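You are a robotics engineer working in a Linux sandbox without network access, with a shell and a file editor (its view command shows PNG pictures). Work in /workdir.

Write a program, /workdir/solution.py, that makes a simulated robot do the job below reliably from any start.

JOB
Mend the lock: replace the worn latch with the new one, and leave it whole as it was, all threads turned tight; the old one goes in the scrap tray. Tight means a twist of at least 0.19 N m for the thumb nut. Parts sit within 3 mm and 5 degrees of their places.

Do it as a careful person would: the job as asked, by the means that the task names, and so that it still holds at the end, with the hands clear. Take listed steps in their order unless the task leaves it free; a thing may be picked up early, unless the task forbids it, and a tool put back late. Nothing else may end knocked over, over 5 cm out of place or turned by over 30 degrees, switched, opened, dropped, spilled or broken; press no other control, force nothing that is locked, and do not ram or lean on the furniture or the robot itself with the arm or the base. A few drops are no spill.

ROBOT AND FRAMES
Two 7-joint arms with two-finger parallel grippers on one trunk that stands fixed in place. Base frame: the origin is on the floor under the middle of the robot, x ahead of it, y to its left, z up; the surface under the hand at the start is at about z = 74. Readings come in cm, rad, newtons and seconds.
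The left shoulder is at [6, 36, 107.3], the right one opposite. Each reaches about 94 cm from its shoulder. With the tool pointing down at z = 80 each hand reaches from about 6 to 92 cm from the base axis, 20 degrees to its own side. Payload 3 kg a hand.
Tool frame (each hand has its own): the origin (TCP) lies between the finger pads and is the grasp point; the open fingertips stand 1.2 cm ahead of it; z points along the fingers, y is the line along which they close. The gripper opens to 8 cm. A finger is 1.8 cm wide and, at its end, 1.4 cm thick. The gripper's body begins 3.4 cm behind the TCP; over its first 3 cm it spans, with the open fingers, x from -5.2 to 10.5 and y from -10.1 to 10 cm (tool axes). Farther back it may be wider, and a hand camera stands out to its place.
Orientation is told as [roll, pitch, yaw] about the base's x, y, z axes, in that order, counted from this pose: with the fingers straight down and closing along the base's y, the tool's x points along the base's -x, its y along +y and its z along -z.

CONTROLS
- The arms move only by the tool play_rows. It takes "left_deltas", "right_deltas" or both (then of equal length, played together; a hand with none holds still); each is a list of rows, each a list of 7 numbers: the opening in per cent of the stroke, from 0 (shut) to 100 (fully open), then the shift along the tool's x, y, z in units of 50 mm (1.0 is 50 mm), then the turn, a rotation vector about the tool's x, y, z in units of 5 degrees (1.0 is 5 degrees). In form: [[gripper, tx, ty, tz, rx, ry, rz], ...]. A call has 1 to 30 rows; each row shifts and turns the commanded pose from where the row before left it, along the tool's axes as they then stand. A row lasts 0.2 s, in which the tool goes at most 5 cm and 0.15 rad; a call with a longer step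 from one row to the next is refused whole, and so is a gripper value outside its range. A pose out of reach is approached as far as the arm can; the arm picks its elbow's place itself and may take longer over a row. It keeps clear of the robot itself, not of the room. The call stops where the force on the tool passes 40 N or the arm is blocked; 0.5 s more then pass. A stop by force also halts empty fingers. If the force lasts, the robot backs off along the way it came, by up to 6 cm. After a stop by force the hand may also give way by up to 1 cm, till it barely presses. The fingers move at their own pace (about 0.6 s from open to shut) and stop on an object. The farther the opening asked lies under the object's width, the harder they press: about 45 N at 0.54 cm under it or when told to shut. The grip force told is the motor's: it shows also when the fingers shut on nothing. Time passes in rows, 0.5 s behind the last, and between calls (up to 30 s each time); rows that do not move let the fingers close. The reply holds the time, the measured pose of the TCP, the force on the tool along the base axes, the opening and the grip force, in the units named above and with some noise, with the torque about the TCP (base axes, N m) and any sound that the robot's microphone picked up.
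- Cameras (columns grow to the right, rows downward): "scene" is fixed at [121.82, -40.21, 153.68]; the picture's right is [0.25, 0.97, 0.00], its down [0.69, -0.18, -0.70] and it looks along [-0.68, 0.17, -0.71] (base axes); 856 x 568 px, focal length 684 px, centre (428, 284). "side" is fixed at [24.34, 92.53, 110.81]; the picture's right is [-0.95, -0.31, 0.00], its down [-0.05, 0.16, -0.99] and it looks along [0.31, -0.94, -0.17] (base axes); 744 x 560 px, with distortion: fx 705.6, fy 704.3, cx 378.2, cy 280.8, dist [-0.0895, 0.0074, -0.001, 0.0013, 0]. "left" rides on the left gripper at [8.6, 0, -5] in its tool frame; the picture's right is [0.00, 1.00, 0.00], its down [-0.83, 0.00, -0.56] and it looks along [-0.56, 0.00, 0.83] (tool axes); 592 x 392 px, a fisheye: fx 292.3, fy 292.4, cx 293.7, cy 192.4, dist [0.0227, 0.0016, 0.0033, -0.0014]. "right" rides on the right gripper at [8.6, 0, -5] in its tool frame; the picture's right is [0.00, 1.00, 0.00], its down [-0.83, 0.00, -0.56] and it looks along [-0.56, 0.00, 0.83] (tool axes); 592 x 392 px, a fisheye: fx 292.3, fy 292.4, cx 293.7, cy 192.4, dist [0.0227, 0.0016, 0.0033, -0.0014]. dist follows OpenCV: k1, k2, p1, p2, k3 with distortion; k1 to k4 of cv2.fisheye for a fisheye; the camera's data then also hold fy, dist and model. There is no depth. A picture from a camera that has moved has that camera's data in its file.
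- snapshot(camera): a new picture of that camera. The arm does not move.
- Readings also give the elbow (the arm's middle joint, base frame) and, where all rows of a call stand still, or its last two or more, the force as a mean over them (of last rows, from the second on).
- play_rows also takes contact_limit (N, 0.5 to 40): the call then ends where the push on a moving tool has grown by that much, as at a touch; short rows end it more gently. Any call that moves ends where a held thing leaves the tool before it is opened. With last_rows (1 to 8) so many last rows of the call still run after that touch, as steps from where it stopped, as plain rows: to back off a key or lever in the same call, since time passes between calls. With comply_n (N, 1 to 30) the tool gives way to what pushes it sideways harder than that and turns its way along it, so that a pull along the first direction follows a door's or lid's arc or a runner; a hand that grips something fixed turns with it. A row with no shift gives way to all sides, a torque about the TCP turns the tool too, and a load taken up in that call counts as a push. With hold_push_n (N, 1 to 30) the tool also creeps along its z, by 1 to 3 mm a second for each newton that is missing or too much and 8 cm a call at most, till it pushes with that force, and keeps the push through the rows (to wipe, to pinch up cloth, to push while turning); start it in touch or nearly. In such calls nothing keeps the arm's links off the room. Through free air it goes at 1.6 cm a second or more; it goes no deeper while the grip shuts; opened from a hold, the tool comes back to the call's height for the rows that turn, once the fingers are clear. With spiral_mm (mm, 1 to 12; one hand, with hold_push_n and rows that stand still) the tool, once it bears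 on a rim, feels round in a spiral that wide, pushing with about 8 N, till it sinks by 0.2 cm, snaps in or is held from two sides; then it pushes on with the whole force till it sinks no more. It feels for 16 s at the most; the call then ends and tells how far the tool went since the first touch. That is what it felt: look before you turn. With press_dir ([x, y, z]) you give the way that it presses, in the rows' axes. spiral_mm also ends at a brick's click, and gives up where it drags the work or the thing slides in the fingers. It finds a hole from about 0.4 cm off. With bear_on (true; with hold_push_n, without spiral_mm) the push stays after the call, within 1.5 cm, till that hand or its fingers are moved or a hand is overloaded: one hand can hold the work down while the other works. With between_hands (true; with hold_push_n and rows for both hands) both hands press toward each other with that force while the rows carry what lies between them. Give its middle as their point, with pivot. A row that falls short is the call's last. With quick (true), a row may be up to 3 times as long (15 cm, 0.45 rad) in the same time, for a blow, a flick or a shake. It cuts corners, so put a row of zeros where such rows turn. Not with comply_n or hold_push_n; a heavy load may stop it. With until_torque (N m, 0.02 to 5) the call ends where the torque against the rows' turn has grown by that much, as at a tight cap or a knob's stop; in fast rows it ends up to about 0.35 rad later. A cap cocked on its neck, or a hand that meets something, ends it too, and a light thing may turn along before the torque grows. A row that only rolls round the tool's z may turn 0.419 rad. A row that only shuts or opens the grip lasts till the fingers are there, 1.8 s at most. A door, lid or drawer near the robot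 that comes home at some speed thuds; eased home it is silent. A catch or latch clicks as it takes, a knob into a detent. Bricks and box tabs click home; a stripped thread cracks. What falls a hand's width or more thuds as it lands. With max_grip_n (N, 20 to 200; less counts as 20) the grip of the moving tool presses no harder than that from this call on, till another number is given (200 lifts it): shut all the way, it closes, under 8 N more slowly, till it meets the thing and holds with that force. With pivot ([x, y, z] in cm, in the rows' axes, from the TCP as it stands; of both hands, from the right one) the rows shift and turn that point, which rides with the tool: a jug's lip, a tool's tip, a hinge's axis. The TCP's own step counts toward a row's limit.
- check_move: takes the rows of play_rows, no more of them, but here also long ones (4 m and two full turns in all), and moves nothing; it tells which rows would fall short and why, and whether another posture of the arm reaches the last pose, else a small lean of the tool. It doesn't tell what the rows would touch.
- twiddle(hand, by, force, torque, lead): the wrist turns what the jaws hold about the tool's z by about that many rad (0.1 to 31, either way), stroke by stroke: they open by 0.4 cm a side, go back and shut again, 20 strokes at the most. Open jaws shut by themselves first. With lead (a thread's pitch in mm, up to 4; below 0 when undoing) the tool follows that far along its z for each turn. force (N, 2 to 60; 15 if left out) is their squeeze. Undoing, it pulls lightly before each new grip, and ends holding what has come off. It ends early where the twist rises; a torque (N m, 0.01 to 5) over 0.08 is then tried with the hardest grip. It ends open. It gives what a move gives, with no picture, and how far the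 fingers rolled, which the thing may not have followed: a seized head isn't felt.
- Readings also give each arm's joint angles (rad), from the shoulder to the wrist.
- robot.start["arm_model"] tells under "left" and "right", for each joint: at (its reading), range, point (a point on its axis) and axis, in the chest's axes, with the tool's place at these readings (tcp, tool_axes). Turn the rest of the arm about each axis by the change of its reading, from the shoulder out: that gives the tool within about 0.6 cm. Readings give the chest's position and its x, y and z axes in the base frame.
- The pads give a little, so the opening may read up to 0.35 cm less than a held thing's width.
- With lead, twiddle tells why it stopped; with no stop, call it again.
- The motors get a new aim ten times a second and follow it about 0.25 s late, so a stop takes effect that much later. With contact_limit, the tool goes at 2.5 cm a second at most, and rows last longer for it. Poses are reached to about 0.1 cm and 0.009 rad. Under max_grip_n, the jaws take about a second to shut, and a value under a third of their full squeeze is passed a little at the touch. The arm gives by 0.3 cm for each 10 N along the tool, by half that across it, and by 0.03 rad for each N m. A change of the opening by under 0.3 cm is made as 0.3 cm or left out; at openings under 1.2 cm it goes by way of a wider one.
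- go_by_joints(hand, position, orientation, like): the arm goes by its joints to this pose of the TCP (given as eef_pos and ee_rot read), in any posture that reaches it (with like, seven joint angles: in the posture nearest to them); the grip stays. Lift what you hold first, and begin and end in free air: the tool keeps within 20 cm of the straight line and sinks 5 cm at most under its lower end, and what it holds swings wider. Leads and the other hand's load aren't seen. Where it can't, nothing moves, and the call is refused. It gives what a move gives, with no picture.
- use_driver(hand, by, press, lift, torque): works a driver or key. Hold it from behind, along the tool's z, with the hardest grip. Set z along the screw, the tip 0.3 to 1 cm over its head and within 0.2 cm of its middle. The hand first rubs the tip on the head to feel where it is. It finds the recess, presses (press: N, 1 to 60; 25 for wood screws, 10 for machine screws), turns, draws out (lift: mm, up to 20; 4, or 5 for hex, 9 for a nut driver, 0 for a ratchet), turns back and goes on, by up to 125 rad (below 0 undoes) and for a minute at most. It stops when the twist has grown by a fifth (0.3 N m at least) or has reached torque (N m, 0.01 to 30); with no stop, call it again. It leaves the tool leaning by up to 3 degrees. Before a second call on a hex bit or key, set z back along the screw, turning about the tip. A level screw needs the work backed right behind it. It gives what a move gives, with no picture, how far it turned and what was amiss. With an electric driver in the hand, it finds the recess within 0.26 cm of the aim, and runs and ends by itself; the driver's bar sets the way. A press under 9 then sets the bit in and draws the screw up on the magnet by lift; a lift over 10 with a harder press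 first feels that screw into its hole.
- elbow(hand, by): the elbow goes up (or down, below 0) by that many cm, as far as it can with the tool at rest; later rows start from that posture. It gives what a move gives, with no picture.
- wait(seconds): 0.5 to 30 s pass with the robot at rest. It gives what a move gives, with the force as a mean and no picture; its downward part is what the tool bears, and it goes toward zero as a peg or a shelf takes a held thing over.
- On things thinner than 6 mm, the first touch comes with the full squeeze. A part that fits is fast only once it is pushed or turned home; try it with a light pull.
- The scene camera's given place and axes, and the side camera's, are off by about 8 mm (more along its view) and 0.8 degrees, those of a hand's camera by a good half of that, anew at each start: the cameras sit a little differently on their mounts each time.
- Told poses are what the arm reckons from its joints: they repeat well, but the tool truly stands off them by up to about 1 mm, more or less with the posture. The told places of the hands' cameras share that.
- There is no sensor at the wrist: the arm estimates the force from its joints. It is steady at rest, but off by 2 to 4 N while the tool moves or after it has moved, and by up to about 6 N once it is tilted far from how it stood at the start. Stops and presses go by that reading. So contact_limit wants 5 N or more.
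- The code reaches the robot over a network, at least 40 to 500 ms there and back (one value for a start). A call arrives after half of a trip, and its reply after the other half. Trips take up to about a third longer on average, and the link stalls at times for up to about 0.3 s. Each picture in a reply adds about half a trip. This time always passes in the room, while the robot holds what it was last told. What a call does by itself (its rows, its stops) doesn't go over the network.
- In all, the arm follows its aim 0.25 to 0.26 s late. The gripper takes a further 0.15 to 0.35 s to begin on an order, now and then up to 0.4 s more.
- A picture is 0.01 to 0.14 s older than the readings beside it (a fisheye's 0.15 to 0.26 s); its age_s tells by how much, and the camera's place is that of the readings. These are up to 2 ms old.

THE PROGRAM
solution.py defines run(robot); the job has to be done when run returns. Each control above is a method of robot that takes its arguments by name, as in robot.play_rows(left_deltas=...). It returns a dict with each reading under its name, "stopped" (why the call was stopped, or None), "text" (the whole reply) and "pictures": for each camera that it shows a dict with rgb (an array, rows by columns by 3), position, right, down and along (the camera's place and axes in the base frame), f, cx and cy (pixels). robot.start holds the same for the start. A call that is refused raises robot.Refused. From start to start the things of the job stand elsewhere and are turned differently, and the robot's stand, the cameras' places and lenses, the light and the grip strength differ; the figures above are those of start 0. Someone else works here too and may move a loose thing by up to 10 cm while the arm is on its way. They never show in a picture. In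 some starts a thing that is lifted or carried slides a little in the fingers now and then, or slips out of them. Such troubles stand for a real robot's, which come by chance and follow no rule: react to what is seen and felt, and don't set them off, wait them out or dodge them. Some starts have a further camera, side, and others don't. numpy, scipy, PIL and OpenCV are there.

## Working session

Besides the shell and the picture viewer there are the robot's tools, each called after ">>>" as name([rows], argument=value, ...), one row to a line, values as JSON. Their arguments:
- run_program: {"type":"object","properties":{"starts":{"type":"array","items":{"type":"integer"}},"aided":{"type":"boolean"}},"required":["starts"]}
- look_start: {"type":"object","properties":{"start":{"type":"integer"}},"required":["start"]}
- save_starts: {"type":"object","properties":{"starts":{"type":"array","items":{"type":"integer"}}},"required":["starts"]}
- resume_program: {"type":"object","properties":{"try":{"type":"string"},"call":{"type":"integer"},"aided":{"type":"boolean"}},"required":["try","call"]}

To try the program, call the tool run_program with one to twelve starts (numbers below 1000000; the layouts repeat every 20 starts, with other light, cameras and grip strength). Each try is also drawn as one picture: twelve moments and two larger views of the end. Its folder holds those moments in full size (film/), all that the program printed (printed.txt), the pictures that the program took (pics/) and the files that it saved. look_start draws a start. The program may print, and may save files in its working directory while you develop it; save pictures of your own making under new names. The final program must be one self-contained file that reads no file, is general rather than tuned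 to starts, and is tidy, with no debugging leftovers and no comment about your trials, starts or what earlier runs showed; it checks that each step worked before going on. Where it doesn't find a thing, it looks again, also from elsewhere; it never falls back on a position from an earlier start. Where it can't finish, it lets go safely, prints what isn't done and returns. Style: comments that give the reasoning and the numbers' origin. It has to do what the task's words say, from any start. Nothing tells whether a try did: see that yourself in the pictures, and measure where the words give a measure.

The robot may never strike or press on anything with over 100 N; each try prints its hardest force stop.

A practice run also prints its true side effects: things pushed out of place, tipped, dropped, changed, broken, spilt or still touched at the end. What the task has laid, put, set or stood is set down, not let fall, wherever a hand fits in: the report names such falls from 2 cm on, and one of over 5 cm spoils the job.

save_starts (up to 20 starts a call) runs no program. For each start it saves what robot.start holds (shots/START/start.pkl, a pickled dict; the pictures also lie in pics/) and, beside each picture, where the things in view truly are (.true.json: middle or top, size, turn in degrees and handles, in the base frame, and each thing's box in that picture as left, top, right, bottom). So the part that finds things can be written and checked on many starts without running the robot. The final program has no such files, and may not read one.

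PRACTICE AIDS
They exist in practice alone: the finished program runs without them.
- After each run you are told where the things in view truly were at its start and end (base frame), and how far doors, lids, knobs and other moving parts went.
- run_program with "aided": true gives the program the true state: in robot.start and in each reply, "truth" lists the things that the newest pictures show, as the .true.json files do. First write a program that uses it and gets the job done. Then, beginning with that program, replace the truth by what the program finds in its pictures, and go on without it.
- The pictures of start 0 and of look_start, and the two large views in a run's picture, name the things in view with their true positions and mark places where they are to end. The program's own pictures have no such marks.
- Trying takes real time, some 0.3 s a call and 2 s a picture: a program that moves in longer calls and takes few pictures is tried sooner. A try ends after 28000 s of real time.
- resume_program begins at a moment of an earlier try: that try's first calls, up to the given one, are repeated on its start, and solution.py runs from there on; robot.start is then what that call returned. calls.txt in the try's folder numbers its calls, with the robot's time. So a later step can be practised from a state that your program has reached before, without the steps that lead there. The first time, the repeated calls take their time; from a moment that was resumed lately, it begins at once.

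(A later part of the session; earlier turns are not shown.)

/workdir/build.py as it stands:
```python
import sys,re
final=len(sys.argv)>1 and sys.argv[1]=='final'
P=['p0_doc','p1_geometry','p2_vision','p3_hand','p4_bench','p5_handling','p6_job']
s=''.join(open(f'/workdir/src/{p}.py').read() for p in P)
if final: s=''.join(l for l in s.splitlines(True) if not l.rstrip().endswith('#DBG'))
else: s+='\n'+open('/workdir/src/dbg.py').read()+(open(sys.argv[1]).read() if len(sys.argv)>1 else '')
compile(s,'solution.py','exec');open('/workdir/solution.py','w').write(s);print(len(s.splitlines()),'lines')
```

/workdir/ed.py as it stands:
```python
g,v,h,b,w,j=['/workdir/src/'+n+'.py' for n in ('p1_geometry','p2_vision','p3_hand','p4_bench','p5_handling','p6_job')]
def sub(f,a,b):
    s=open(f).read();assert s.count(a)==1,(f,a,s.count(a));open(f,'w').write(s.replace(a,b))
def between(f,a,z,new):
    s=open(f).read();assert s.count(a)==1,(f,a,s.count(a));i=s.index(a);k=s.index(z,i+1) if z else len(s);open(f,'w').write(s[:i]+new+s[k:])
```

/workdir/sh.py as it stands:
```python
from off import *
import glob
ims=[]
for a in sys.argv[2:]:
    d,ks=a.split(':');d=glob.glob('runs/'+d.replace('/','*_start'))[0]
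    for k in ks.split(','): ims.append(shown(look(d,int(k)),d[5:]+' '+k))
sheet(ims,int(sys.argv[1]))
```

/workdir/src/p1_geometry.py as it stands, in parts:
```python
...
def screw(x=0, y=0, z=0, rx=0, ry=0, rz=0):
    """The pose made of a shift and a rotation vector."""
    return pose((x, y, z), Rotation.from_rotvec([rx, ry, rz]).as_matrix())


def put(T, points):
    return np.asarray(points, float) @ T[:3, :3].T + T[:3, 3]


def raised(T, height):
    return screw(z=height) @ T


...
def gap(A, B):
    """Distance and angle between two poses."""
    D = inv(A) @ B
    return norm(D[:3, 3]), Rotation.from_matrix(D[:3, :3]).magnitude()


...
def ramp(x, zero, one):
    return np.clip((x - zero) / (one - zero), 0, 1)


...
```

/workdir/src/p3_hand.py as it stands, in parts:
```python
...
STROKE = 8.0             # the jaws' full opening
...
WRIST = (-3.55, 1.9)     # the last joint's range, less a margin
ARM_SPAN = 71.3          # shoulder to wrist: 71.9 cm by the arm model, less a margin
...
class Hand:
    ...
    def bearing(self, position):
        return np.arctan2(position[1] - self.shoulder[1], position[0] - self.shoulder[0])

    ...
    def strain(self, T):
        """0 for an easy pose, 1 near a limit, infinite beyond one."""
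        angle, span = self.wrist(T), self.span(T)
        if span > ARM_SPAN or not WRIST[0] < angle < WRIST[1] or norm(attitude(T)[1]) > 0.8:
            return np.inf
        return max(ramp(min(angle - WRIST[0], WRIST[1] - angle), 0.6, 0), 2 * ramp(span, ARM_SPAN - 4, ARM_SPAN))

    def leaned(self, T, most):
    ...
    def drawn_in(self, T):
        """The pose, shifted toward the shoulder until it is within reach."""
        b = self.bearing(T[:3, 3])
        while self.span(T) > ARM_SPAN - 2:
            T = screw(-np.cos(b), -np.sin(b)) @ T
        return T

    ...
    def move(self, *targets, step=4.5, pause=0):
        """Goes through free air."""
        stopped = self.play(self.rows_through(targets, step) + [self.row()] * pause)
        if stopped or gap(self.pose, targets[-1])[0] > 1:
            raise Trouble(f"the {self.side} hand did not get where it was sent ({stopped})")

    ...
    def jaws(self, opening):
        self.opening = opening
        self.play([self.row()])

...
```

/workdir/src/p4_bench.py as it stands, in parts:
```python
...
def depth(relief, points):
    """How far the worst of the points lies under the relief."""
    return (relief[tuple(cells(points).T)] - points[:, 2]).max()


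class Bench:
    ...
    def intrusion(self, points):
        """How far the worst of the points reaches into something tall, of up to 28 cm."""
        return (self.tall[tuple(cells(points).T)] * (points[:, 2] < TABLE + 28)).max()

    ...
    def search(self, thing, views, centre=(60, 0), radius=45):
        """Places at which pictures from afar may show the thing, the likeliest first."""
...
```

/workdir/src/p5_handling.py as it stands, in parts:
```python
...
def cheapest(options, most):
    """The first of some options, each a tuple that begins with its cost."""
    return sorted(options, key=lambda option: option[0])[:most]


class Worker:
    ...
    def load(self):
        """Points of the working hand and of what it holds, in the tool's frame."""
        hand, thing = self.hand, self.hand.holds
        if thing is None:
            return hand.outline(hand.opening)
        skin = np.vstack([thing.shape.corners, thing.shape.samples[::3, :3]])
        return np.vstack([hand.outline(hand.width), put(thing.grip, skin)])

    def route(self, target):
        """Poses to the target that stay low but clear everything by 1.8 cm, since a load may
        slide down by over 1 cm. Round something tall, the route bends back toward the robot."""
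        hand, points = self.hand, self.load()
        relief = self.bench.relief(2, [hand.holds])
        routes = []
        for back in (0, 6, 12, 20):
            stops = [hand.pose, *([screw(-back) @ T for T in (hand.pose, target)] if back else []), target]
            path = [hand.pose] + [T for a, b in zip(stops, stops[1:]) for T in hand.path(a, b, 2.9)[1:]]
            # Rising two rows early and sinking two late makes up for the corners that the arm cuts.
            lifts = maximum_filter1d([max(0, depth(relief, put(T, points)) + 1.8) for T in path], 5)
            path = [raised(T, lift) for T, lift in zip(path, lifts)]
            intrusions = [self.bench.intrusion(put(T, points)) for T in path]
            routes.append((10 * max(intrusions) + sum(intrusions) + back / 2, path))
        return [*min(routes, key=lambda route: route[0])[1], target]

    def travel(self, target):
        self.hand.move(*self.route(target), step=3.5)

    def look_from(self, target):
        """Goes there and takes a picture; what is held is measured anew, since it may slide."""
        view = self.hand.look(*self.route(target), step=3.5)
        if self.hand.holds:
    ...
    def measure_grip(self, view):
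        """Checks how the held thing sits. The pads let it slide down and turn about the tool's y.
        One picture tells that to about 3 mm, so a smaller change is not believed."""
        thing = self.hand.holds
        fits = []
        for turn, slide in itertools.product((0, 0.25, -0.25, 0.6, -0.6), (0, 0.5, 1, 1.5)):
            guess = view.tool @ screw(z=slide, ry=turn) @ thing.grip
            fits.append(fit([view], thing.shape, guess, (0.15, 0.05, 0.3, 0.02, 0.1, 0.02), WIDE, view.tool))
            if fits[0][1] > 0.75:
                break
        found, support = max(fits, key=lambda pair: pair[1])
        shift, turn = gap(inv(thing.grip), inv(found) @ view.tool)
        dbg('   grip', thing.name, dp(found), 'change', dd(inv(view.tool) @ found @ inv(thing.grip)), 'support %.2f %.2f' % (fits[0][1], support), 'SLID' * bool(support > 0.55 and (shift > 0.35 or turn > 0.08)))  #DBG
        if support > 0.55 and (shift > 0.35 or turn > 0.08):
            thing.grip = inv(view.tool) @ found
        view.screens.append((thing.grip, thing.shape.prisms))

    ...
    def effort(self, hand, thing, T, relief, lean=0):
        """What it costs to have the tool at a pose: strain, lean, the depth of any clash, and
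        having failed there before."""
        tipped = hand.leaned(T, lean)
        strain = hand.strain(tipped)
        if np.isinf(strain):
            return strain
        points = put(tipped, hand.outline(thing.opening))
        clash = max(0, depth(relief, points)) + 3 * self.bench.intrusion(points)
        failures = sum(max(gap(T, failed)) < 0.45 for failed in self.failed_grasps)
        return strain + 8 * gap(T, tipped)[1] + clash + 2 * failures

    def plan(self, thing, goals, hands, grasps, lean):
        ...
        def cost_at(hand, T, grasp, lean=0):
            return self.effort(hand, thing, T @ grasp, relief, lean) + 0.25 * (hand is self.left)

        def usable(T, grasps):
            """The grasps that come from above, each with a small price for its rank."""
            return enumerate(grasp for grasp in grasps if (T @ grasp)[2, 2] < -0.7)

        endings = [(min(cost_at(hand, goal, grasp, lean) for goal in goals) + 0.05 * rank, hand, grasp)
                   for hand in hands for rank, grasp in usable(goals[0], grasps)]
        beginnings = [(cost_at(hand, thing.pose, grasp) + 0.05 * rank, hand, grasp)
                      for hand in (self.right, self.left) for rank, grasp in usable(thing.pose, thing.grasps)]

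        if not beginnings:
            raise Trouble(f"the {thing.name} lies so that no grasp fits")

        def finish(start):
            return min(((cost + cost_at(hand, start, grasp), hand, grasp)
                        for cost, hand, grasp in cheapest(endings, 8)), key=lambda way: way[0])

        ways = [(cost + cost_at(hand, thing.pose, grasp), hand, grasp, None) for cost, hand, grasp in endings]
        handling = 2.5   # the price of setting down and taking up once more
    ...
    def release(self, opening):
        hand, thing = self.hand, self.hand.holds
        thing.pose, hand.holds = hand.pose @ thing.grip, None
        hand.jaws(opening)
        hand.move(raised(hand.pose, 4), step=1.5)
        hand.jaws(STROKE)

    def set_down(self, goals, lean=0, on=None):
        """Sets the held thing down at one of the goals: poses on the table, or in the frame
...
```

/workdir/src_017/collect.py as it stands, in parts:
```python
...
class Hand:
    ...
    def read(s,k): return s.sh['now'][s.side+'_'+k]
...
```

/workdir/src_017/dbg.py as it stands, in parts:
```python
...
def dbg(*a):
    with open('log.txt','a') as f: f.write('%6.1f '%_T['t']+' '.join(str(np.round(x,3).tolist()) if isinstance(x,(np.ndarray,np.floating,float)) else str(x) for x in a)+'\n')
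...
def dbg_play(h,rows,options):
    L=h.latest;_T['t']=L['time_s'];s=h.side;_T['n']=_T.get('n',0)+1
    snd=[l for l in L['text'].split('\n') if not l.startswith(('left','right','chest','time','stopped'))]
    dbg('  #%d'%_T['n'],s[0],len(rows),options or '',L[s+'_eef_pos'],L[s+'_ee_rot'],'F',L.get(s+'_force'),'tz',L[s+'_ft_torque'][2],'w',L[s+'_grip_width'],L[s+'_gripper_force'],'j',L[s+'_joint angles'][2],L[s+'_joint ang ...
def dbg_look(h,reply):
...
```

```bash
cd /workdir && cat x_slip.py; grep -h "SLID" runs/018_start*/log.txt | cut -c1-170; echo; grep -l "SLID" runs/018_start*/log.txt; grep -H "STOP" runs/018_start*/log.txt | grep -v "until_torque\|contact_limit" | cut -c1-330
```

```text
_play=Hand.play;_S={'cur':None,'left':None,'n':{}}
def _slip_play(self,rows,**o):
    if 'rng' not in _S:_S['rng']=np.random.default_rng(int(abs(sum(self.robot.start['right_eef_pos']))*1000)+SEED)
    R=_S['rng'];t=self.holds
    if t is not _S['cur']:
        _S['cur']=t;_S['left']=None
        if t and _S['n'].get(t.name,0)<MOST[t.name] and R.random()<.6:_S['left']=int(R.integers(3,32))
    if t and _S['left'] is not None and not o and len(rows)>4 and self.pose[2,3]>77:
        if _S['left']<len(rows)-3:
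            i=_S['left'];op=100*(self.width+.9)/8;_S['n'][t.name]=_S['n'].get(t.name,0)+1
            rr=rows[:i]+[[op,*r[1:]] for r in rows[i:i+3]]+[[op,0,0,0,0,0,0]]*2
            self.holds=None;_play(self,rr);self.holds=t;dbg('DROP',t.name);_S['left']=None
            return _play(self,[self.row()])
        _S['left']-=len(rows)-3
    return _play(self,rows,**o)
Hand.play=_slip_play
SEED=0;MOST={'thumb nut':3,'cover':2,'worn latch':1,'new latch':2}
 694.6    grip new latch (66.11 -2.22 80.65 y0.4 t35.7) change [-0.02 0.00 -0.05 | -0.0 -36.1 0.0] support 0.71 0.76 SLID
 938.2    grip thumb nut (40.67 1.96 76.91 y-10.8 t8.8) change [0.01 0.00 0.04 | -0.0 14.1 0.0] support 0.65 0.77 SLID
1024.2    grip thumb nut (41.67 -22.18 76.82 y-39.0 t39.4) change [0.02 0.00 0.09 | -0.0 -33.9 -0.0] support 0.62 0.64 SLID
 823.8    grip worn latch (72.28 16.57 78.62 y35.6 t0.9) change [-0.01 0.02 0.37 | -0.0 0.8 0.5] support 0.64 0.71 SLID
1096.0    grip thumb nut (58.20 -7.93 81.50 y-142.6 t18.8) change [-0.09 0.01 -0.03 | -0.1 -18.3 -0.0] support 0.20 0.57 SLID

runs/018_start11/log.txt
runs/018_start16/log.txt
runs/018_start17/log.txt
runs/018_start11/log.txt: 977.7   #509 r 27  [48.85, 0.38, 79.99] [0.0, 0.002, 1.423] F [-1.6, 0.9, 1.4] tz -0.01 w 0.0 32.8 j 0.967 -0.058 STOP stopped in row 12 (right hand): the held thing left the tool; the commanded pose is now the measured one 
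runs/018_start11/log.txt:1272.7   #679 r 28  [46.98, -16.08, 78.4] [0.004, 0.004, 0.48] F [-0.7, 0.1, -0.4] tz 0.1 w 0.0 32.3 j 0.501 0.421 STOP stopped in row 1 (right hand): the held thing left the tool; the commanded pose is now the measured one 
runs/018_start16/log.txt: 211.8   #110 r 13  [58.65, -7.52, 80.35] [0.002, -0.007, -0.745] F [-1.2, -0.2, 2.0] tz -0.04 w 2.48 47.8 j 0.274 1.442 STOP stopped in row 3 (right hand): the force on the tool passed its limit at 40 N (the readings are from after the stops so far: 1, the hardest at 40 N
runs/018_start18/log.txt: 176.9   #103 r 28  [47.65, -11.67, 79.02] [0.003, -0.003, 1.339] F [0.1, 0.3, -0.2] tz -0.1 w 0.0 26.4 j 0.674 -0.271 STOP stopped in row 20 (right hand): the held thing left the tool; the commanded pose is now the measured one 
runs/018_start18/log.txt: 709.7   #396 r 18  [43.34, -1.57, 79.2] [-0.005, 0.0, 0.311] F [-0.6, -2.0, -0.5] tz -0.04 w 0.0 26.9 j 0.628 0.934 STOP stopped in row 6 (right hand): the held thing left the tool; the commanded pose is now the measured one 
runs/018_start18/log.txt: 764.8   #424 r 3  [61.09, -9.54, 78.24] [0.002, -0.007, 1.571] F [0.9, 0.8, -0.7] tz -0.24 w 1.65 0.0 j 0.735 -0.609 STOP stopped in row 2 (right hand): the force on the tool passed its limit at 40 N (the readings are from after the stops so far: 1, the hardest at 40 N
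runs/018_start18/log.txt:1066.0   #592 r 24  [41.97, -40.16, 78.5] [-0.529, -0.131, 1.522] F [0.5, -2.5, 1.3] tz -0.19 w 2.52 34.9 j -2.098 0.194 STOP stopped in row 15 (right hand): the arm was blocked (forearm on something outside); the commanded pose is now  the right forearm leant on something, up to 23 N stops so far: 2, th
```

```bash
cd /workdir && grep -B8 -A14 "^ 694.6    grip" runs/018_start11/log.txt | cut -c1-420; echo ----; grep -B6 -A8 "#424 " runs/018_start18/log.txt | cut -c1-300; echo ---; grep -B8 -A8 "#110 " runs/018_start16/log.txt | cut -c1-300
```

```text
 681.7   #351 r 1  [59.58, 9.55, 82.54] [-0.002, -0.002, 2.943] F [-1.7, 0.9, 1.6] tz 0.15 w 2.58 0.1 j 1.045 -1.73  
 683.0   #352 r 3  [59.55, 9.52, 78.0] [-0.002, -0.002, 2.943] F [-1.4, 1.3, 1.8] tz 0.13 w 2.58 0.0 j 0.986 -1.724  
 686.3   #353 r 13 {'contact_limit': 6} [59.51, 9.54, 75.53] [-0.002, 0.005, 2.943] F [-2.5, -0.9, 1.0] tz 0.02 w 2.58 0.0 j 0.951 -1.717  
 687.2   #354 r 1  [59.49, 9.44, 75.45] [-0.002, -0.003, 2.943] F [-1.5, -0.1, 0.2] tz 0.12 w 2.58 0.1 j 0.953 -1.726  
 688.7   #355 r 1  [59.48, 9.45, 75.45] [-0.002, -0.003, 2.943] F [-1.5, 0.1, 0.4] tz 0.1 w 0.95 42.2 j 0.953 -1.724  
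 691.1   #356 r 8 {'contact_limit': 20} [59.53, 9.5, 78.39] [-0.002, -0.002, 2.943] F [-1.4, -1.5, -0.5] tz 0.01 w 0.95 41.6 j 0.998 -1.723  
 694.6   #357 r 14  [66.13, -4.35, 80.84] [-0.004, 0.005, 1.576] F [-1.0, -1.1, 0.1] tz 0.04 w 0.95 42.1 j 0.881 -0.595  
 694.6   #358 LOOK 65 new l[66.2, -2.8, 80.1] y0.0 t5 lock [66.8, -30.4, 76.2] y12.0 t0 thumb[50.0, -4.1, 74.9] y-28.0 t0 thumb[47.0, -16.1, 74.9] y-32.0 t0 worn [77.1, 16.1, 75.2] y3.0 t0 scrap[77.8, 15.3, 75.5] y-11.0 t0 cover[67.0, -30.5, 74.6] y0.0 t0
 694.6    grip new latch (66.11 -2.22 80.65 y0.4 t35.7) change [-0.02 0.00 -0.05 | -0.0 -36.1 0.0] support 0.71 0.76 SLID
 694.6    lock_in (63.95 -6.06 73.97 y0.2 t0.1) 0.994
 694.6 TROUBLE the new latch sits askew in the fingers
 696.4   #359 r 3  [66.14, -4.29, 83.1] [-0.003, 0.005, 1.578] F [-0.6, -1.2, 0.2] tz 0.02 w 0.95 41.8 j 0.904 -0.606  
 699.8   #360 r 13  [40.61, 1.48, 80.12] [-0.002, -0.002, 0.932] F [-0.1, 0.3, -0.7] tz 0.05 w 1.86 0.1 j 0.899 0.545  
 699.8 DROP new latch
 701.1   #361 r 1  [40.62, 1.47, 80.11] [-0.002, -0.002, 0.932] F [-0.1, 0.2, -0.8] tz 0.04 w 0.0 32.3 j 0.899 0.545  
 701.1 TROUBLE in let_go the new latch slipped out of the fingers
 702.4   #362 r 1  [40.62, 1.47, 80.12] [-0.002, -0.002, 0.932] F [0.0, 0.2, -0.7] tz 0.04 w 0.61 0.0 j 0.899 0.545  
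 703.9   #363 r 3  [40.63, 1.48, 82.97] [-0.002, -0.004, 0.932] F [-2.8, -1.2, 0.1] tz 0.01 w 0.61 0.0 j 0.977 0.494  
 705.6   #364 r 1  [40.64, 1.47, 82.96] [-0.002, -0.002, 0.932] F [-2.7, -1.2, -0.1] tz 0.0 w 8.02 0.1 j 0.977 0.494  
 708.3   #365 r 10  [41.11, 2.72, 91.59] [0.003, 0.005, 0.232] F [-2.6, 1.5, -0.1] tz 0.02 w 8.02 0.1 j 1.134 0.955  
 708.3   #366 LOOK 66 new l[45.2, 1.6, 74.8] y-55.0 t0 lock [66.8, -30.4, 76.2] y12.0 t0 thumb[50.0, -4.1, 74.9] y-28.0 t0 thumb[47.0, -16.1, 74.9] y-32.0 t0 worn [77.1, 16.1, 75.2] y3.0 t0 scrap[77.8, 15.3, 75.5] y-11.0 t0
 712.1   #367 r 14  [41.56, 2.26, 91.65] [-0.003, 0.0, 1.526] F [-2.9, 1.0, 1.5] tz -0.03 w 8.02 0.0 j 1.316 -0.162  
 712.1   #368 LOOK 67 new l[45.2, 1.6, 74.8] y-55.0 t0 lock [66.8, -30.4, 76.2] y12.0 t0 thumb[50.0, -4.1, 74.9] y-28.0 t0 thumb[47.0, -16.1, 74.9] y-32.0 t0 worn [77.1, 16.1, 75.2] y3.0 t0 scrap[77.8, 15.3, 75.5] y-11.0 t0 cover[67.0, -30.5, 74.6] y0.0 t0
----
 755.9   #419 r 1  [61.14, -9.53, 79.78] [0.003, -0.009, 1.569] F [0.3, -0.3, -0.9] tz -0.03 w 0.95 34.7 j 0.766 -0.618  
 757.5   #420 r 13 {'contact_limit': 6} [61.15, -9.53, 79.44] [0.005, -0.007, 1.571] F [-0.1, -0.4, -0.7] tz -0.19 w 0.95 34.5 j 0.759 -0.616 STOP stopped in row 5 (right hand): the force on the tool changed by as much as was asked; the commanded pose now l 
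 760.9   #421 r 12 {'contact_limit': 6} [61.22, -9.48, 77.65] [0.002, -0.005, 1.578] F [-0.9, 1.2, 0.0] tz -0.08 w 0.95 35.3 j 0.728 -0.609 STOP stopped in row 12 (right hand): the force on the tool changed by as much as was asked; the commanded pose now  
 762.3   #422 r 3 {'contact_limit': 6} [61.22, -9.48, 77.65] [0.002, -0.007, 1.571] F [-0.2, 0.6, 1.4] tz -0.03 w 0.95 35.1 j 0.726 -0.606 STOP stopped in row 3 (right hand): the force on the tool changed by as much as was asked; the commanded pose now l 
 762.3    work in 0.032 [0.043, 0.032]
 763.8   #423 r 1  [61.23, -9.49, 77.65] [0.002, -0.005, 1.571] F [-0.1, 0.5, 0.6] tz -0.03 w 1.65 0.0 j 0.726 -0.606  
 764.8   #424 r 3  [61.09, -9.54, 78.24] [0.002, -0.007, 1.571] F [0.9, 0.8, -0.7] tz -0.24 w 1.65 0.0 j 0.735 -0.609 STOP stopped in row 2 (right hand): the force on the tool passed its limit at 40 N (the readings are from after the stops so far: 1, the hardest at 40 N
 764.8 TROUBLE the right hand did not get where it was sent (stopped in row 2 (right hand): the force on the tool passed its limit at 40 N (the readings are from after the stop); the commanded pose is now the measured one)
 766.1   #425 r 1  [61.08, -9.55, 78.23] [0.002, -0.007, 1.571] F [0.5, 0.2, -0.4] tz -0.22 w 2.35 0.1 j 0.735 -0.607  stops so far: 1, the hardest at 40 N
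 767.8   #426 r 5  [61.06, -9.53, 82.95] [0.002, -0.007, 1.571] F [-0.1, -3.2, -0.8] tz -0.24 w 2.35 0.1 j 0.805 -0.649  stops so far: 1, the hardest at 40 N
 769.2   #427 r 1  [61.05, -9.51, 82.95] [0.003, -0.007, 1.571] F [-0.2, -3.1, -0.7] tz -0.24 w 8.01 0.0 j 0.805 -0.649  stops so far: 1, the hardest at 40 N
 773.3   #428 r 17  [60.83, -7.73, 88.02] [-0.004, 0.002, -0.127] F [-0.1, -0.1, -1.5] tz -0.17 w 8.01 0.0 j 0.574 0.869  stops so far: 1, the hardest at 40 N
 773.3   #429 LOOK 78 new l[61.2, -7.9, 77.0] y0.0 t0 lock [61.9, -35.7, 76.2] y0.0 t0 thumb[48.9, -11.4, 74.9] y48.0 t0 thumb[41.0, -16.0, 74.9] y-26.0 t0 worn [60.8, 26.2, 75.2] y36.0 t0 cover[62.0, -35.5, 74.6] y0.0 t0 scrap[61.4, 25.1, 75.5] y245.0 t0
 777.0   #430 r 14  [60.96, -8.33, 88.1] [0.0, -0.003, 1.168] F [-0.3, -1.5, 1.4] tz -0.08 w 8.01 0.1 j 0.819 -0.307  stops so far: 1, the hardest at 40 N
 777.0   #431 LOOK 79 new l[61.2, -7.9, 77.0] y0.0 t0 lock [61.9, -35.7, 76.2] y0.0 t0 thumb[48.9, -11.4, 74.9] y48.0 t0 thumb[41.0, -16.0, 74.9] y-26.0 t0 worn [60.8, 26.2, 75.2] y36.0 t0 cover[62.0, -35.5, 74.6] y0.0 t0 scrap[61.4, 25.1, 75.5] y245.0 t0
---
 200.2   #103 LOOK 14 new l[51.1, 7.1, 74.8] y248.0 t0 lock [59.0, -11.0, 79.0] y0.0 t0 thumb[58.6, -7.6, 79.8] y142.0 t0 thumb[55.2, -17.0, 79.2] y0.0 t0 worn [61.2, -7.8, 77.0] y0.0 t0 scrap[75.9, 12.0, 75.5] y-2.0 t0 cover[62.0, -35.5, 74.6] y0.0 t0
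 200.2    lock_in (59.09 -10.91 74.01 y0.0 t0.1) 0.809
 202.0   #104 r 1  [58.63, -7.55, 87.33] [-0.003, 0.005, -1.246] F [-0.9, 1.9, 1.2] tz 0.02 w 4.0 0.0 j 0.328 1.88  
 203.5   #105 r 3  [58.65, -7.49, 82.96] [0.0, -0.002, -1.255] F [-2.1, 1.0, 2.8] tz 0.12 w 4.0 0.1 j 0.311 1.937  
 206.8   #106 r 13 {'contact_limit': 6} [58.71, -7.56, 80.51] [0.002, 0.0, -1.257] F [-2.5, 1.5, 1.2] tz 0.04 w 4.0 0.1 j 0.19 1.883  
 208.3   #107 r 1  [58.7, -7.55, 80.5] [0.0, -0.002, -1.257] F [-2.5, 1.5, 1.2] tz 0.05 w 3.6 0.1 j 0.19 1.885  
 209.2   #108 r 1  [58.67, -7.51, 80.36] [0.002, -0.002, -1.257] F [-2.5, 1.2, 1.4] tz 0.01 w 3.6 0.2 j 0.19 1.887  
 210.6   #109 r 1  [58.65, -7.53, 80.36] [0.0, -0.002, -1.257] F [-3.4, 0.9, 1.8] tz 0.01 w 2.51 47.5 j 0.19 1.887  
 211.8   #110 r 13  [58.65, -7.52, 80.35] [0.002, -0.007, -0.745] F [-1.2, -0.2, 2.0] tz -0.04 w 2.48 47.8 j 0.274 1.442 STOP stopped in row 3 (right hand): the force on the tool passed its limit at 40 N (the readings are from after the stops so far: 1, the hardest at 40 N
 213.2   #111 r 3  [58.67, -7.53, 80.53] [0.002, -0.005, -0.745] F [-0.9, -0.2, 1.2] tz 0.02 w 2.48 47.6 j 0.278 1.436  stops so far: 1, the hardest at 40 N
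 214.1   #112 r 1  [58.66, -7.51, 80.33] [0.002, -0.005, -0.745] F [-0.8, -0.1, 2.5] tz 0.08 w 2.48 47.6 j 0.276 1.438  stops so far: 1, the hardest at 40 N
 215.7   #113 r 4 {'contact_limit': 20} [58.63, -7.57, 81.89] [0.004, -0.005, -0.745] F [-0.9, 0.3, 1.0] tz 0.05 w 2.48 48.1 j 0.286 1.428  stops so far: 1, the hardest at 40 N
 219.4   #114 r 15  [44.01, -4.02, 77.88] [0.005, 0.001, 0.7] F [-1.7, -0.4, 0.9] tz -0.01 w 2.48 48.1 j 0.515 0.454  stops so far: 1, the hardest at 40 N
 219.4   #115 LOOK 15 new l[51.1, 7.1, 74.8] y248.0 t0 lock [59.0, -11.0, 79.0] y0.0 t0 thumb[44.0, -4.1, 77.3] y233.0 t1 thumb[55.2, -17.0, 79.2] y0.0 t0 worn [61.2, -7.8, 77.0] y0.0 t0 scrap[75.9, 12.0, 75.5] y-2.0 t0 cover[62.0, -35.5, 74.6] y0.0 t0
 219.4    grip thumb nut (44.02 -4.00 76.43 y40.1 t0.7) change [-0.03 0.00 -0.00 | 0.1 0.6 -0.0] support 0.93 0.93 
 220.8   #116 r 1  [43.98, -4.02, 78.0] [-0.002, -0.002, 0.7] F [-1.9, -0.6, 0.9] tz 0.05 w 2.48 48.4 j 0.508 0.464  stops so far: 1, the hardest at 40 N
 224.5   #117 r 17 {'contact_limit': 6} [43.97, -3.96, 75.48] [-0.002, -0.002, 0.7] F [-1.7, 0.6, 1.8] tz 0.04 w 2.48 48.0 j 0.44 0.51 STOP stopped in row 15 (right hand): the force on the tool changed by as much as was asked; the commanded pose now  stops so far: 1, the hardest at 40 N
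```

```bash
cd /workdir && grep -B1 "SLID" runs/018_start1[167]/log.txt | cut -c1-400; python3 sh.py 1 018/11:65
```

```text
runs/018_start11/log.txt- 694.6   #358 LOOK 65 new l[66.2, -2.8, 80.1] y0.0 t5 lock [66.8, -30.4, 76.2] y12.0 t0 thumb[50.0, -4.1, 74.9] y-28.0 t0 thumb[47.0, -16.1, 74.9] y-32.0 t0 worn [77.1, 16.1, 75.2] y3.0 t0 scrap[77.8, 15.3, 75.5] y-11.0 t0 cover[67.0, -30.5, 74.6] y0.0 t0
runs/018_start11/log.txt: 694.6    grip new latch (66.11 -2.22 80.65 y0.4 t35.7) change [-0.02 0.00 -0.05 | -0.0 -36.1 0.0] support 0.71 0.76 SLID
--
runs/018_start11/log.txt- 938.2   #487 LOOK 91 new l[66.2, -2.9, 77.0] y0.0 t0 lock [64.0, -6.1, 79.0] y0.0 t0 thumb[40.8, 2.0, 77.7] y113.0 t22 thumb[47.0, -16.1, 74.9] y-32.0 t0 worn [77.1, 16.1, 75.2] y3.0 t0 scrap[77.8, 15.3, 75.5] y-11.0 t0 cover[67.0, -30.5, 74.6] y0.0 t0
runs/018_start11/log.txt: 938.2    grip thumb nut (40.67 1.96 76.91 y-10.8 t8.8) change [0.01 0.00 0.04 | -0.0 14.1 0.0] support 0.65 0.77 SLID
--
runs/018_start16/log.txt-1024.2   #546 LOOK 86 new l[61.2, -7.8, 77.0] y0.0 t0 lock [59.1, -11.0, 79.0] y0.0 t0 thumb[58.6, -7.6, 79.2] y24.0 t0 thumb[40.8, -22.0, 77.6] y137.0 t8 worn [76.0, 11.3, 75.2] y13.0 t0 cover[62.0, -35.5, 74.6] y0.0 t0
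runs/018_start16/log.txt:1024.2    grip thumb nut (41.67 -22.18 76.82 y-39.0 t39.4) change [0.02 0.00 0.09 | -0.0 -33.9 -0.0] support 0.62 0.64 SLID
--
runs/018_start17/log.txt- 823.8   #395 LOOK 68 new l[55.3, 10.0, 74.8] y-17.0 t0 lock [61.9, -35.5, 76.2] y0.0 t0 thumb[38.6, -6.9, 75.1] y163.0 t51 thumb[44.0, -13.0, 74.9] y-18.0 t0 worn [72.3, 16.5, 79.7] y36.0 t3 scrap[73.5, 15.7, 75.5] y22.0 t0 cover[62.0, -35.5, 74.6] y0.0 t0
runs/018_start17/log.txt: 823.8    grip worn latch (72.28 16.57 78.62 y35.6 t0.9) change [-0.01 0.02 0.37 | -0.0 0.8 0.5] support 0.64 0.71 SLID
--
runs/018_start17/log.txt-1096.0   #527 LOOK 96 new l[61.2, -7.8, 77.0] y0.0 t0 lock [59.1, -11.0, 79.0] y0.0 t0 thumb[58.5, -7.7, 82.5] y26.0 t53 thumb[44.0, -13.0, 74.9] y-18.0 t0 worn [72.5, 16.5, 75.2] y37.0 t0 scrap[73.5, 15.7, 75.5] y22.0 t0 cover[62.0, -35.5, 74.6] y0.0 t0
runs/018_start17/log.txt:1096.0    grip thumb nut (58.20 -7.93 81.50 y-142.6 t18.8) change [-0.09 0.01 -0.03 | -0.1 -18.3 -0.0] support 0.20 0.57 SLID
```

View /workdir/v/a.png

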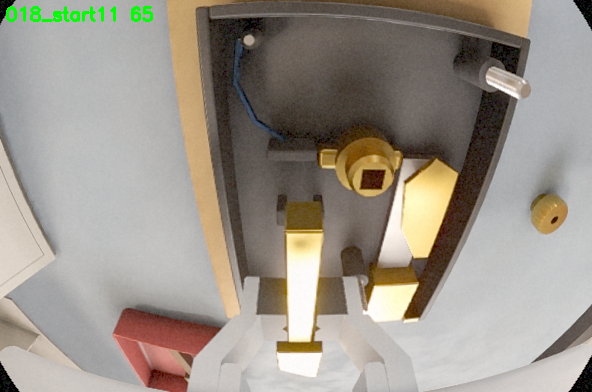

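```bash
cd /workdir && cat > gr.py <<'E'
import re,sys,glob,numpy as np
for f in sorted(glob.glob(f'runs/{sys.argv[1]}_start*/log.txt')):
    L=open(f).read().split('\n')
    for i,l in enumerate(L):
        m=re.search(r'grip (new latch|worn latch|thumb nut|cover) \((\S+) (\S+) (\S+) y(\S+) t(\S+)\) change (.*\]) support (.*)',l)
        if not m: continue
        k=next(x for x in L[i::-1] if 'LOOK' in x)
        p=np.array([float(m[j]) for j in (2,3,4)])
        c=[(np.linalg.norm(np.array(eval(a))-p),a,y,t) for a,y,t in re.findall(m[1][:5]+r'(\[[^\]]*\]) y(\S+) t(\S+)',k)]
        if not c: continue
        d,a,y,t=min(c);q=np.array(eval(a))
        if m[1]=='thumb nut' and float(t)<3 and float(m[6])<3 and 'SLID' not in l: continue
        if len(sys.argv)>2 and float(t)<2 and float(m[6])<2 and 'SLID' not in l: continue
        print(f[5:-8],re.search(r'LOOK \d+',k)[0][5:],m[1],'true-est',np.round(q-p,1),'t true',t,'est',m[6],m[7],m[8])
E
python3 gr.py '01[78]' x
```

```text
017_start0 23 worn latch true-est [-0.3 -0.2  0.8] t true 19 est 19.5 [-0.05 0.01 -0.04 | 0.0 2.1 0.1] [0.86]
017_start0 28 new latch true-est [ 0.  -0.5  0.6] t true 0 est 7.2 [-0.26 -0.01 -0.09 | -0.0 -7.3 -0.0] [0.62, 0.53, 0.76]
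017_start0 29 new latch true-est [ 0.  -0.5  0.7] t true 6 est 1.8 [-0.06 -0.01 0.08 | 0.0 -1.8 -0.1] [0.64, 0.69, 0.84]
017_start0 30 new latch true-est [ 0.  -0.   0.9] t true 8 est 6.7 [0.24 0.04 0.01 | 0.2 6.7 0.4] [0.67, 0.81]
017_start1 34 new latch true-est [ 0.  -0.1  0.9] t true 2 est 0.3 [-0.01 0.00 -0.00 | 0.1 0.2 0.0] [0.88]
017_start3 28 worn latch true-est [-0.1  0.   0.8] t true 14 est 13.7 [0.03 0.00 -0.09 | 0.0 -0.5 0.1] [0.62, 0.64, 0.42, 0.19, 0.33]
017_start4 33 new latch true-est [-0.  -0.1  0.8] t true 2 est 1.1 [-0.11 0.01 0.05 | 0.1 0.9 0.0] [0.82]
017_start5 10 thumb nut true-est [-0.2 -0.  -0.5] t true 0 est 12.5 [0.10 0.00 -0.05 | 0.0 -12.6 0.0] [0.33, 0.26, 0.45, 0.27, 0.26]
017_start5 11 thumb nut true-est [-0.2 -0.  -0.4] t true 0 est 12.7 [0.14 0.00 -0.07 | 0.0 -12.3 0.0] [0.3, 0.35, 0.45, 0.29, 0.29]
017_start7 29 new latch true-est [ 0.1 -0.3  0.9] t true 2 est 1.3 [-0.19 0.02 0.05 | -0.0 1.0 0.4] [0.77]
017_start7 31 new latch true-est [ 0.  -0.3  0.9] t true 2 est 0.2 [-0.01 0.00 -0.00 | -0.0 0.5 -0.0] [0.74]
017_start7 32 new latch true-est [ 0.1 -0.3  0.8] t true 2 est 0.1 [0.00 0.00 -0.01 | -0.1 -0.2 -0.1] [0.77]
017_start7 33 new latch true-est [ 0.1 -0.3  0.8] t true 2 est 0.4 [0.00 0.00 -0.01 | -0.0 0.0 -0.1] [0.79]
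017_start7 34 new latch true-est [ 0.  -0.3  0.8] t true 3 est 2.1 [0.02 -0.01 -0.10 | 0.0 2.1 -0.2] [0.72]
017_start8 31 new latch true-est [-0.  -0.5  0.5] t true 0 est 6.0 [-0.32 -0.00 -0.17 | 0.0 -5.9 -0.1] [0.67, 0.63, 0.83]
017_start8 32 new latch true-est [-0.1 -0.   0.7] t true 6 est 5.0 [0.32 -0.00 0.10 | 0.0 5.1 -0.1] [0.66, 0.84]
017_start9 46 thumb nut true-est [-0.1 -0.   0.9] t true 180 est 14.0 [-0.09 -0.00 0.21 | 0.1 -14.3 -0.0] [0.41, 0.58, 0.55, 0.46, 0.64]
017_start9 52 thumb nut true-est [-0.9 -0.6  0.7] t true 180 est 19.5 [-0.04 -0.02 -0.10 | 0.7 19.3 -0.1] [0.38, 0.36, 0.38, 0.58, 0.53]
017_start9 53 thumb nut true-est [-1.2 -0.8  0.5] t true 176 est 41.4 [-0.04 0.03 -0.01 | 1.6 21.8 -0.9] [0.46, 0.42, 0.53, 0.59, 0.48]
017_start9 54 thumb nut true-est [-1.1 -0.5  0.6] t true 159 est 33.9 [-0.18 0.25 0.00 | 1.4 -7.4 -1.0] [0.47, 0.33, 0.52, 0.27, 0.41]
017_start9 55 thumb nut true-est [-1.2 -0.3  0.6] t true 159 est 34.3 [-0.08 0.15 0.04 | 1.5 0.4 -1.0] [0.59, 0.41, 0.38, 0.37, 0.44]
017_start9 56 thumb nut true-est [-1.1 -0.4  0.6] t true 158 est 35.3 [-0.01 0.01 0.01 | 0.5 0.4 -0.3] [0.62, 0.48, 0.44, 0.42, 0.28]
017_start9 57 thumb nut true-est [-1.2 -0.4  0.6] t true 158 est 34.0 [0.03 -0.00 -0.03 | -0.1 -1.1 0.0] [0.72]
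017_start9 58 thumb nut true-est [-1.2 -0.4  0.6] t true 159 est 33.6 [0.03 0.00 -0.02 | 0.2 -0.4 -0.1] [0.79]
017_start9 59 thumb nut true-est [-1.2 -0.4  0.6] t true 159 est 33.5 [0.03 0.00 -0.02 | 0.5 -0.3 -0.4] [0.72]
017_start9 60 thumb nut true-est [-1.2 -0.5  0.6] t true 158 est 33.6 [0.04 0.01 -0.01 | 0.6 -0.1 -0.3] [0.66, 0.46, 0.47, 0.29, 0.44]
017_start9 61 thumb nut true-est [-1.3 -0.4  0.5] t true 158 est 33.7 [-0.04 -0.01 0.01 | -0.2 -0.0 0.2] [0.66, 0.45, 0.33, 0.35, 0.35]
017_start9 62 thumb nut true-est [-1.2 -0.4  0.6] t true 158 est 34.0 [-0.03 -0.00 0.02 | -0.5 0.4 0.4] [0.76]
017_start9 63 thumb nut true-est [-1.2 -0.4  0.6] t true 159 est 33.4 [0.02 0.01 -0.01 | -0.5 -0.1 0.3] [0.68, 0.5, 0.47, 0.28, 0.41]
017_start9 64 thumb nut true-est [-1.2 -0.4  0.6] t true 159 est 34.5 [0.03 -0.02 -0.01 | 1.0 0.9 -0.5] [0.72]
017_start9 65 thumb nut true-est [-0.8  0.1  1.1] t true 166 est 0.8 [-0.13 0.12 0.06 | -0.5 -0.3 0.3] [0.52, 0.28, 0.36, 0.46, 0.39]
017_start9 75 thumb nut true-est [-0.2 -0.1  0.9] t true 180 est 16.7 [0.03 0.00 0.06 | 0.0 -17.0 -0.0] [0.52, 0.54, 0.4, 0.49, 0.58]
017_start9 76 thumb nut true-est [-0.2 -0.1  1. ] t true 180 est 13.8 [-0.12 0.00 0.13 | -0.0 3.3 -0.0] [0.62, 0.62, 0.5, 0.35, 0.41]
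018_start11 26 cover true-est [ 0.3  0.  -4. ] t true 0 est 9.9 [-0.09 0.01 0.88 | -0.2 9.9 -0.1] 0.20 0.27 
018_start11 65 new latch true-est [ 0.1 -0.6 -0.6] t true 5 est 35.7 [-0.02 0.00 -0.05 | -0.0 -36.1 0.0] 0.71 0.76 SLID
018_start11 91 thumb nut true-est [0.1 0.  0.8] t true 22 est 8.8 [0.01 0.00 0.04 | -0.0 14.1 0.0] 0.65 0.77 SLID
018_start11 100 thumb nut true-est [-0.8 -0.  -0.3] t true 112 est 112.1 [-0.02 -0.01 -0.01 | -0.1 -0.2 0.0] 0.69 0.69 
018_start11 104 thumb nut true-est [-0.2  0.   0.9] t true 13 est 12.9 [0.00 0.01 0.02 | 0.0 -3.7 -0.0] 0.90 0.90 
018_start13 75 new latch true-est [ 0.  -0.2  0.8] t true 1 est 2.0 [-0.02 -0.00 0.00 | -0.0 -1.9 -0.2] 0.84 0.84 
018_start13 102 thumb nut true-est [-0.1 -0.1  0.9] t true 9 est 9.9 [0.02 -0.00 -0.02 | 0.0 -0.4 -0.0] 0.70 0.70 
018_start16 86 thumb nut true-est [-0.9  0.2  0.8] t true 8 est 39.4 [0.02 0.00 0.09 | -0.0 -33.9 -0.0] 0.62 0.64 SLID
018_start17 17 thumb nut true-est [-0.8  0.1 -0.4] t true 112 est 111.2 [-0.02 -0.01 0.01 | 0.0 0.4 -0.0] 0.68 0.68 
018_start17 31 thumb nut true-est [-0.8 -0.1 -0.2] t true 112 est 111.0 [0.02 -0.00 -0.02 | -0.0 0.5 0.0] 0.62 0.62 
018_start17 68 worn latch true-est [ 0.  -0.1  1.1] t true 3 est 0.9 [-0.01 0.02 0.37 | -0.0 0.8 0.5] 0.64 0.71 SLID
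018_start17 96 thumb nut true-est [0.3 0.2 1. ] t true 53 est 18.8 [-0.09 0.01 -0.03 | -0.1 -18.3 -0.0] 0.20 0.57 SLID
018_start17 97 thumb nut true-est [-0.4 -0.5  0.9] t true 53 est 32.7 [0.02 0.00 0.10 | 0.0 -13.8 0.0] 0.48 0.55 
018_start17 103 thumb nut true-est [ 1.  -0.  -0.4] t true 112 est 113.4 [0.02 0.01 -0.02 | -0.0 2.7 -0.0] 0.60 0.60 
018_start17 107 thumb nut true-est [-0.  -0.2  0.9] t true 8 est 8.9 [0.01 -0.00 0.05 | -0.0 -0.3 -0.0] 0.80 0.80 
018_start18 97 thumb nut true-est [-0.3 -0.2  0.8] t true 22 est 20.3 [0.01 0.01 -0.04 | -0.0 1.7 0.0] 0.78 0.78 
018_start18 108 thumb nut true-est [-0.9 -0.1 -0.3] t true 112 est 107.8 [-0.04 -0.00 0.11 | 0.0 3.7 0.0] 0.61 0.64 
018_start18 117 thumb nut true-est [0.3 0.2 0.8] t true 22 est 22.0 [0.02 0.00 -0.00 | -0.1 -0.9 0.1] 0.75 0.75 
018_start19 28 thumb nut true-est [-0.7 -0.4 -0.3] t true 112 est 111.3 [0.01 0.00 -0.10 | -0.1 -0.1 0.0] 0.59 0.59 
018_start19 32 thumb nut true-est [ 0.  -0.1  0.9] t true 12 est 2.9 [-0.03 0.01 -0.04 | -0.0 -0.5 -0.0] 0.58 0.58 
018_start19 73 worn latch true-est [0.  0.1 0.7] t true 0 est 2.6 [0.04 -0.01 -0.20 | -0.1 -2.4 -0.2] 0.59 0.59 
018_start19 98 thumb nut true-est [ 0.8  0.  -0.4] t true 112 est 114.1 [-0.01 0.01 -0.02 | 0.0 1.9 0.0] 0.69 0.69 
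018_start19 102 thumb nut true-est [-0.2 -0.1  0.8] t true 9 est 10.4 [0.00 0.01 0.01 | -0.0 -0.2 0.0] 0.64 0.64 
```

```bash
cd /workdir && python3 - <<'E'
from ed import *
sub(w,'''        found, support = max(fits, key=lambda pair: pair[1])
        shift''','''        found, support = max(fits, key=lambda pair: pair[1])
        if support < fits[0][1] + 0.15:   # some far-off pose always fits about as well
            found, support = fits[0]
        shift''')
# routes
between(w,'    def route(self, target):','    def travel(','''    def route(self, target):
        """Poses to the target that stay low but clear everything by 1.8 cm, since a load may
        slide down by over 1 cm. Past something tall, the route stays high or bends back
        toward the robot, though no nearer than x = 34, where the arm gets cramped."""
        hand, points = self.hand, self.load()
        relief = self.bench.relief(2, [hand.holds])
        ends = (hand.pose, target)
        top = max(T[2, 3] for T in ends)
        detours = [(0, []), (2, [hand.drawn_in(raised(T, top - T[2, 3])) for T in ends])]
        detours += [(back / 2, [screw(-np.clip(T[0, 3] - 34, 0, back)) @ T for T in ends]) for back in (6, 12, 20)]
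        routes = []
        for price, detour in detours:
            stops = [hand.pose, *detour, target]
            path = [hand.pose] + [T for a, b in zip(stops, stops[1:]) for T in hand.path(a, b, 2.9)[1:]]
            # Rising two rows early and sinking two late makes up for the corners that the arm cuts.
            lifts = maximum_filter1d([max(0, depth(relief, put(T, points)) + 1.8) for T in path], 5)
            path = [raised(T, lift) for T, lift in zip(path, lifts)]
            intrusions = [self.bench.intrusion(put(T, points)) for T in path]
            routes.append((10 * max(intrusions) + sum(intrusions) + price, path))
        return [*cheapest(routes, 1)[0][1], target]

''')
sub(w,'''        failures = sum(max(gap(T, failed)) < 0.45 for failed in self.failed_grasps)
''','''        failures = sum(gap(T, failed)[0] < 0.45 and abs(T[:3, 1] @ failed[:3, 1]) > 0.9
                       for failed in self.failed_grasps)
''')
between(w,'        def usable(T, grasps):','        if not beginnings:','''        def usable(T, grasps):
            """The grasps that come from above, each priced by how far it is from the first."""
            grasps = [grasp for grasp in grasps if (T @ grasp)[2, 2] < -0.7]
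            return [(0.04 * rank + 1.5 * gap(grasp, grasps[0])[0], grasp) for rank, grasp in enumerate(grasps)]

        endings = [(price + min(cost_at(hand, goal, grasp, lean) for goal in goals), hand, grasp)
                   for hand in hands for price, grasp in usable(goals[0], grasps)]
        beginnings = [(price + cost_at(hand, thing.pose, grasp), hand, grasp)
                      for hand in (self.right, self.left) for price, grasp in usable(thing.pose, thing.grasps)]
''')
sub(w,'''        hand.move(raised(hand.pose, 4), step=1.5)
        hand.jaws(STROKE)

    def set_down''','''        hand.move(raised(hand.pose, 4), step=0.6)
        hand.jaws(STROKE)

    def set_down''')
sub(h,'''        return max(ramp(min(angle - WRIST[0], WRIST[1] - angle), 0.6, 0), 2 * ramp(span, ARM_SPAN - 4, ARM_SPAN))
''','''        # Pointing far inward or sideways swings the elbow round and the forearm toward the table.
        outward, sideways, _ = put(screw(rz=-self.bearing(T[:3, 3])), T[:3, 2])
        awkward = 6 * (max(0, -outward - 0.42) + max(0, abs(sideways) - 0.45))
        return awkward + max(ramp(min(angle - WRIST[0], WRIST[1] - angle), 0.6, 0),
                             2 * ramp(span, ARM_SPAN - 4, ARM_SPAN))
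''')
sub('/workdir/src/dbg.py',"'j',L[s+'_joint angles'][2],","'el',L[s+'_elbow'][2],'j',L[s+'_joint angles'][2],")
E
python3 build.py; grep -n "def stand_up" -A32 src/p6_job.py | head -5; grep -B3 -A12 "#592 " runs/018_start18/log.txt | cut -c1-250
```

```text
1553 lines
61:    def stand_up(self, nut):
62-        """Brings a stray nut to the table, and as near to upright as the tool's lean allows.
63-        That is 68 degrees, from where it falls into its next stance: so one that lies on
64-        its head takes two rounds, by way of its side."""
65-        relief = self.bench.relief(0.5, [nut])
1058.0   #589 r 1  [43.4, -31.13, 75.78] [0.005, 0.766, 3.102] F [2.1, 1.1, 1.6] tz -0.28 w 4.0 0.0 j -2.251 -0.649  stops so far: 1, the hardest at 40 N
1059.5   #590 r 1  [43.39, -31.13, 75.74] [0.005, 0.766, 3.102] F [2.0, 2.4, 3.0] tz -0.35 w 2.52 34.7 j -2.253 -0.651  stops so far: 1, the hardest at 40 N
1061.7   #591 r 8 {'contact_limit': 20} [43.37, -31.14, 78.74] [0.005, 0.766, 3.102] F [-0.5, 0.0, -0.3] tz -0.32 w 2.52 34.4 j -2.133 -0.607  stops so far: 1, the hardest at 40 N
1066.0   #592 r 24  [41.97, -40.16, 78.5] [-0.529, -0.131, 1.522] F [0.5, -2.5, 1.3] tz -0.19 w 2.52 34.9 j -2.098 0.194 STOP stopped in row 15 (right hand): the arm was blocked (forearm on something outside); the commanded pose is now  the right for
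1066.0 TROUBLE the right hand did not get where it was sent (stopped in row 15 (right hand): the arm was blocked (forearm on something outside); the commanded pose is now the measured one)
1067.7   #593 r 5  [41.98, -40.17, 83.02] [-0.529, -0.129, 1.524] F [-1.3, -0.1, -1.0] tz -0.13 w 2.52 35.3 j -1.929 0.185  stops so far: 2, the hardest at 40 N
1070.3   #594 r 10  [41.4, -38.29, 80.29] [-0.094, -0.208, 0.611] F [1.0, -1.8, 0.0] tz -0.06 w 3.42 0.1 j -1.983 0.529  stops so far: 2, the hardest at 40 N
1070.3 DROP thumb nut
1071.6   #595 r 1  [41.4, -38.29, 80.29] [-0.094, -0.208, 0.611] F [1.0, -1.8, 0.0] tz -0.06 w 0.0 26.1 j -1.983 0.529  stops so far: 2, the hardest at 40 N
1071.6 TROUBLE in let_go the thumb nut slipped out of the fingers
1073.2   #596 r 1  [41.4, -38.29, 80.29] [-0.094, -0.208, 0.611] F [0.9, -1.8, -0.1] tz -0.06 w 0.59 0.1 j -1.983 0.529  stops so far: 2, the hardest at 40 N
1074.4   #597 r 3  [41.45, -38.3, 83.01] [-0.094, -0.208, 0.611] F [1.4, -1.7, -0.8] tz -0.15 w 0.59 0.0 j -1.834 0.414  stops so far: 2, the hardest at 40 N
1076.2   #598 r 1  [41.44, -38.28, 83.02] [-0.094, -0.208, 0.611] F [1.2, -1.6, -0.6] tz -0.14 w 8.01 0.0 j -1.836 0.414  stops so far: 2, the hardest at 40 N
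1080.1   #599 r 14  [41.18, -37.92, 90.72] [-0.002, -0.005, -0.658] F [-0.4, -0.4, 1.3] tz -0.35 w 8.01 0.0 j -1.269 1.271  stops so far: 2, the hardest at 40 N
1080.1   #600 LOOK 112 new l[61.2, -7.9, 77.0] y0.0 t0 lock [59.0, -11.0, 79.0] y0.0 t0 thumb[39.4, -37.9, 75.3] y-60.0 t90 thumb[40.8, -16.1, 74.9] y-26.0 t0 worn [60.8, 26.2, 75.2] y36.0 t0 cover[62.0, -35.5, 74.6] y0.0 t0
1083.8   #601 r 14  [41.16, -38.49, 90.64] [0.004, 0.004, 0.634] F [0.5, -0.9, 1.3] tz -0.26 w 8.01 0.0 j -1.37 0.075  stops so far: 2, the hardest at 40 N
```

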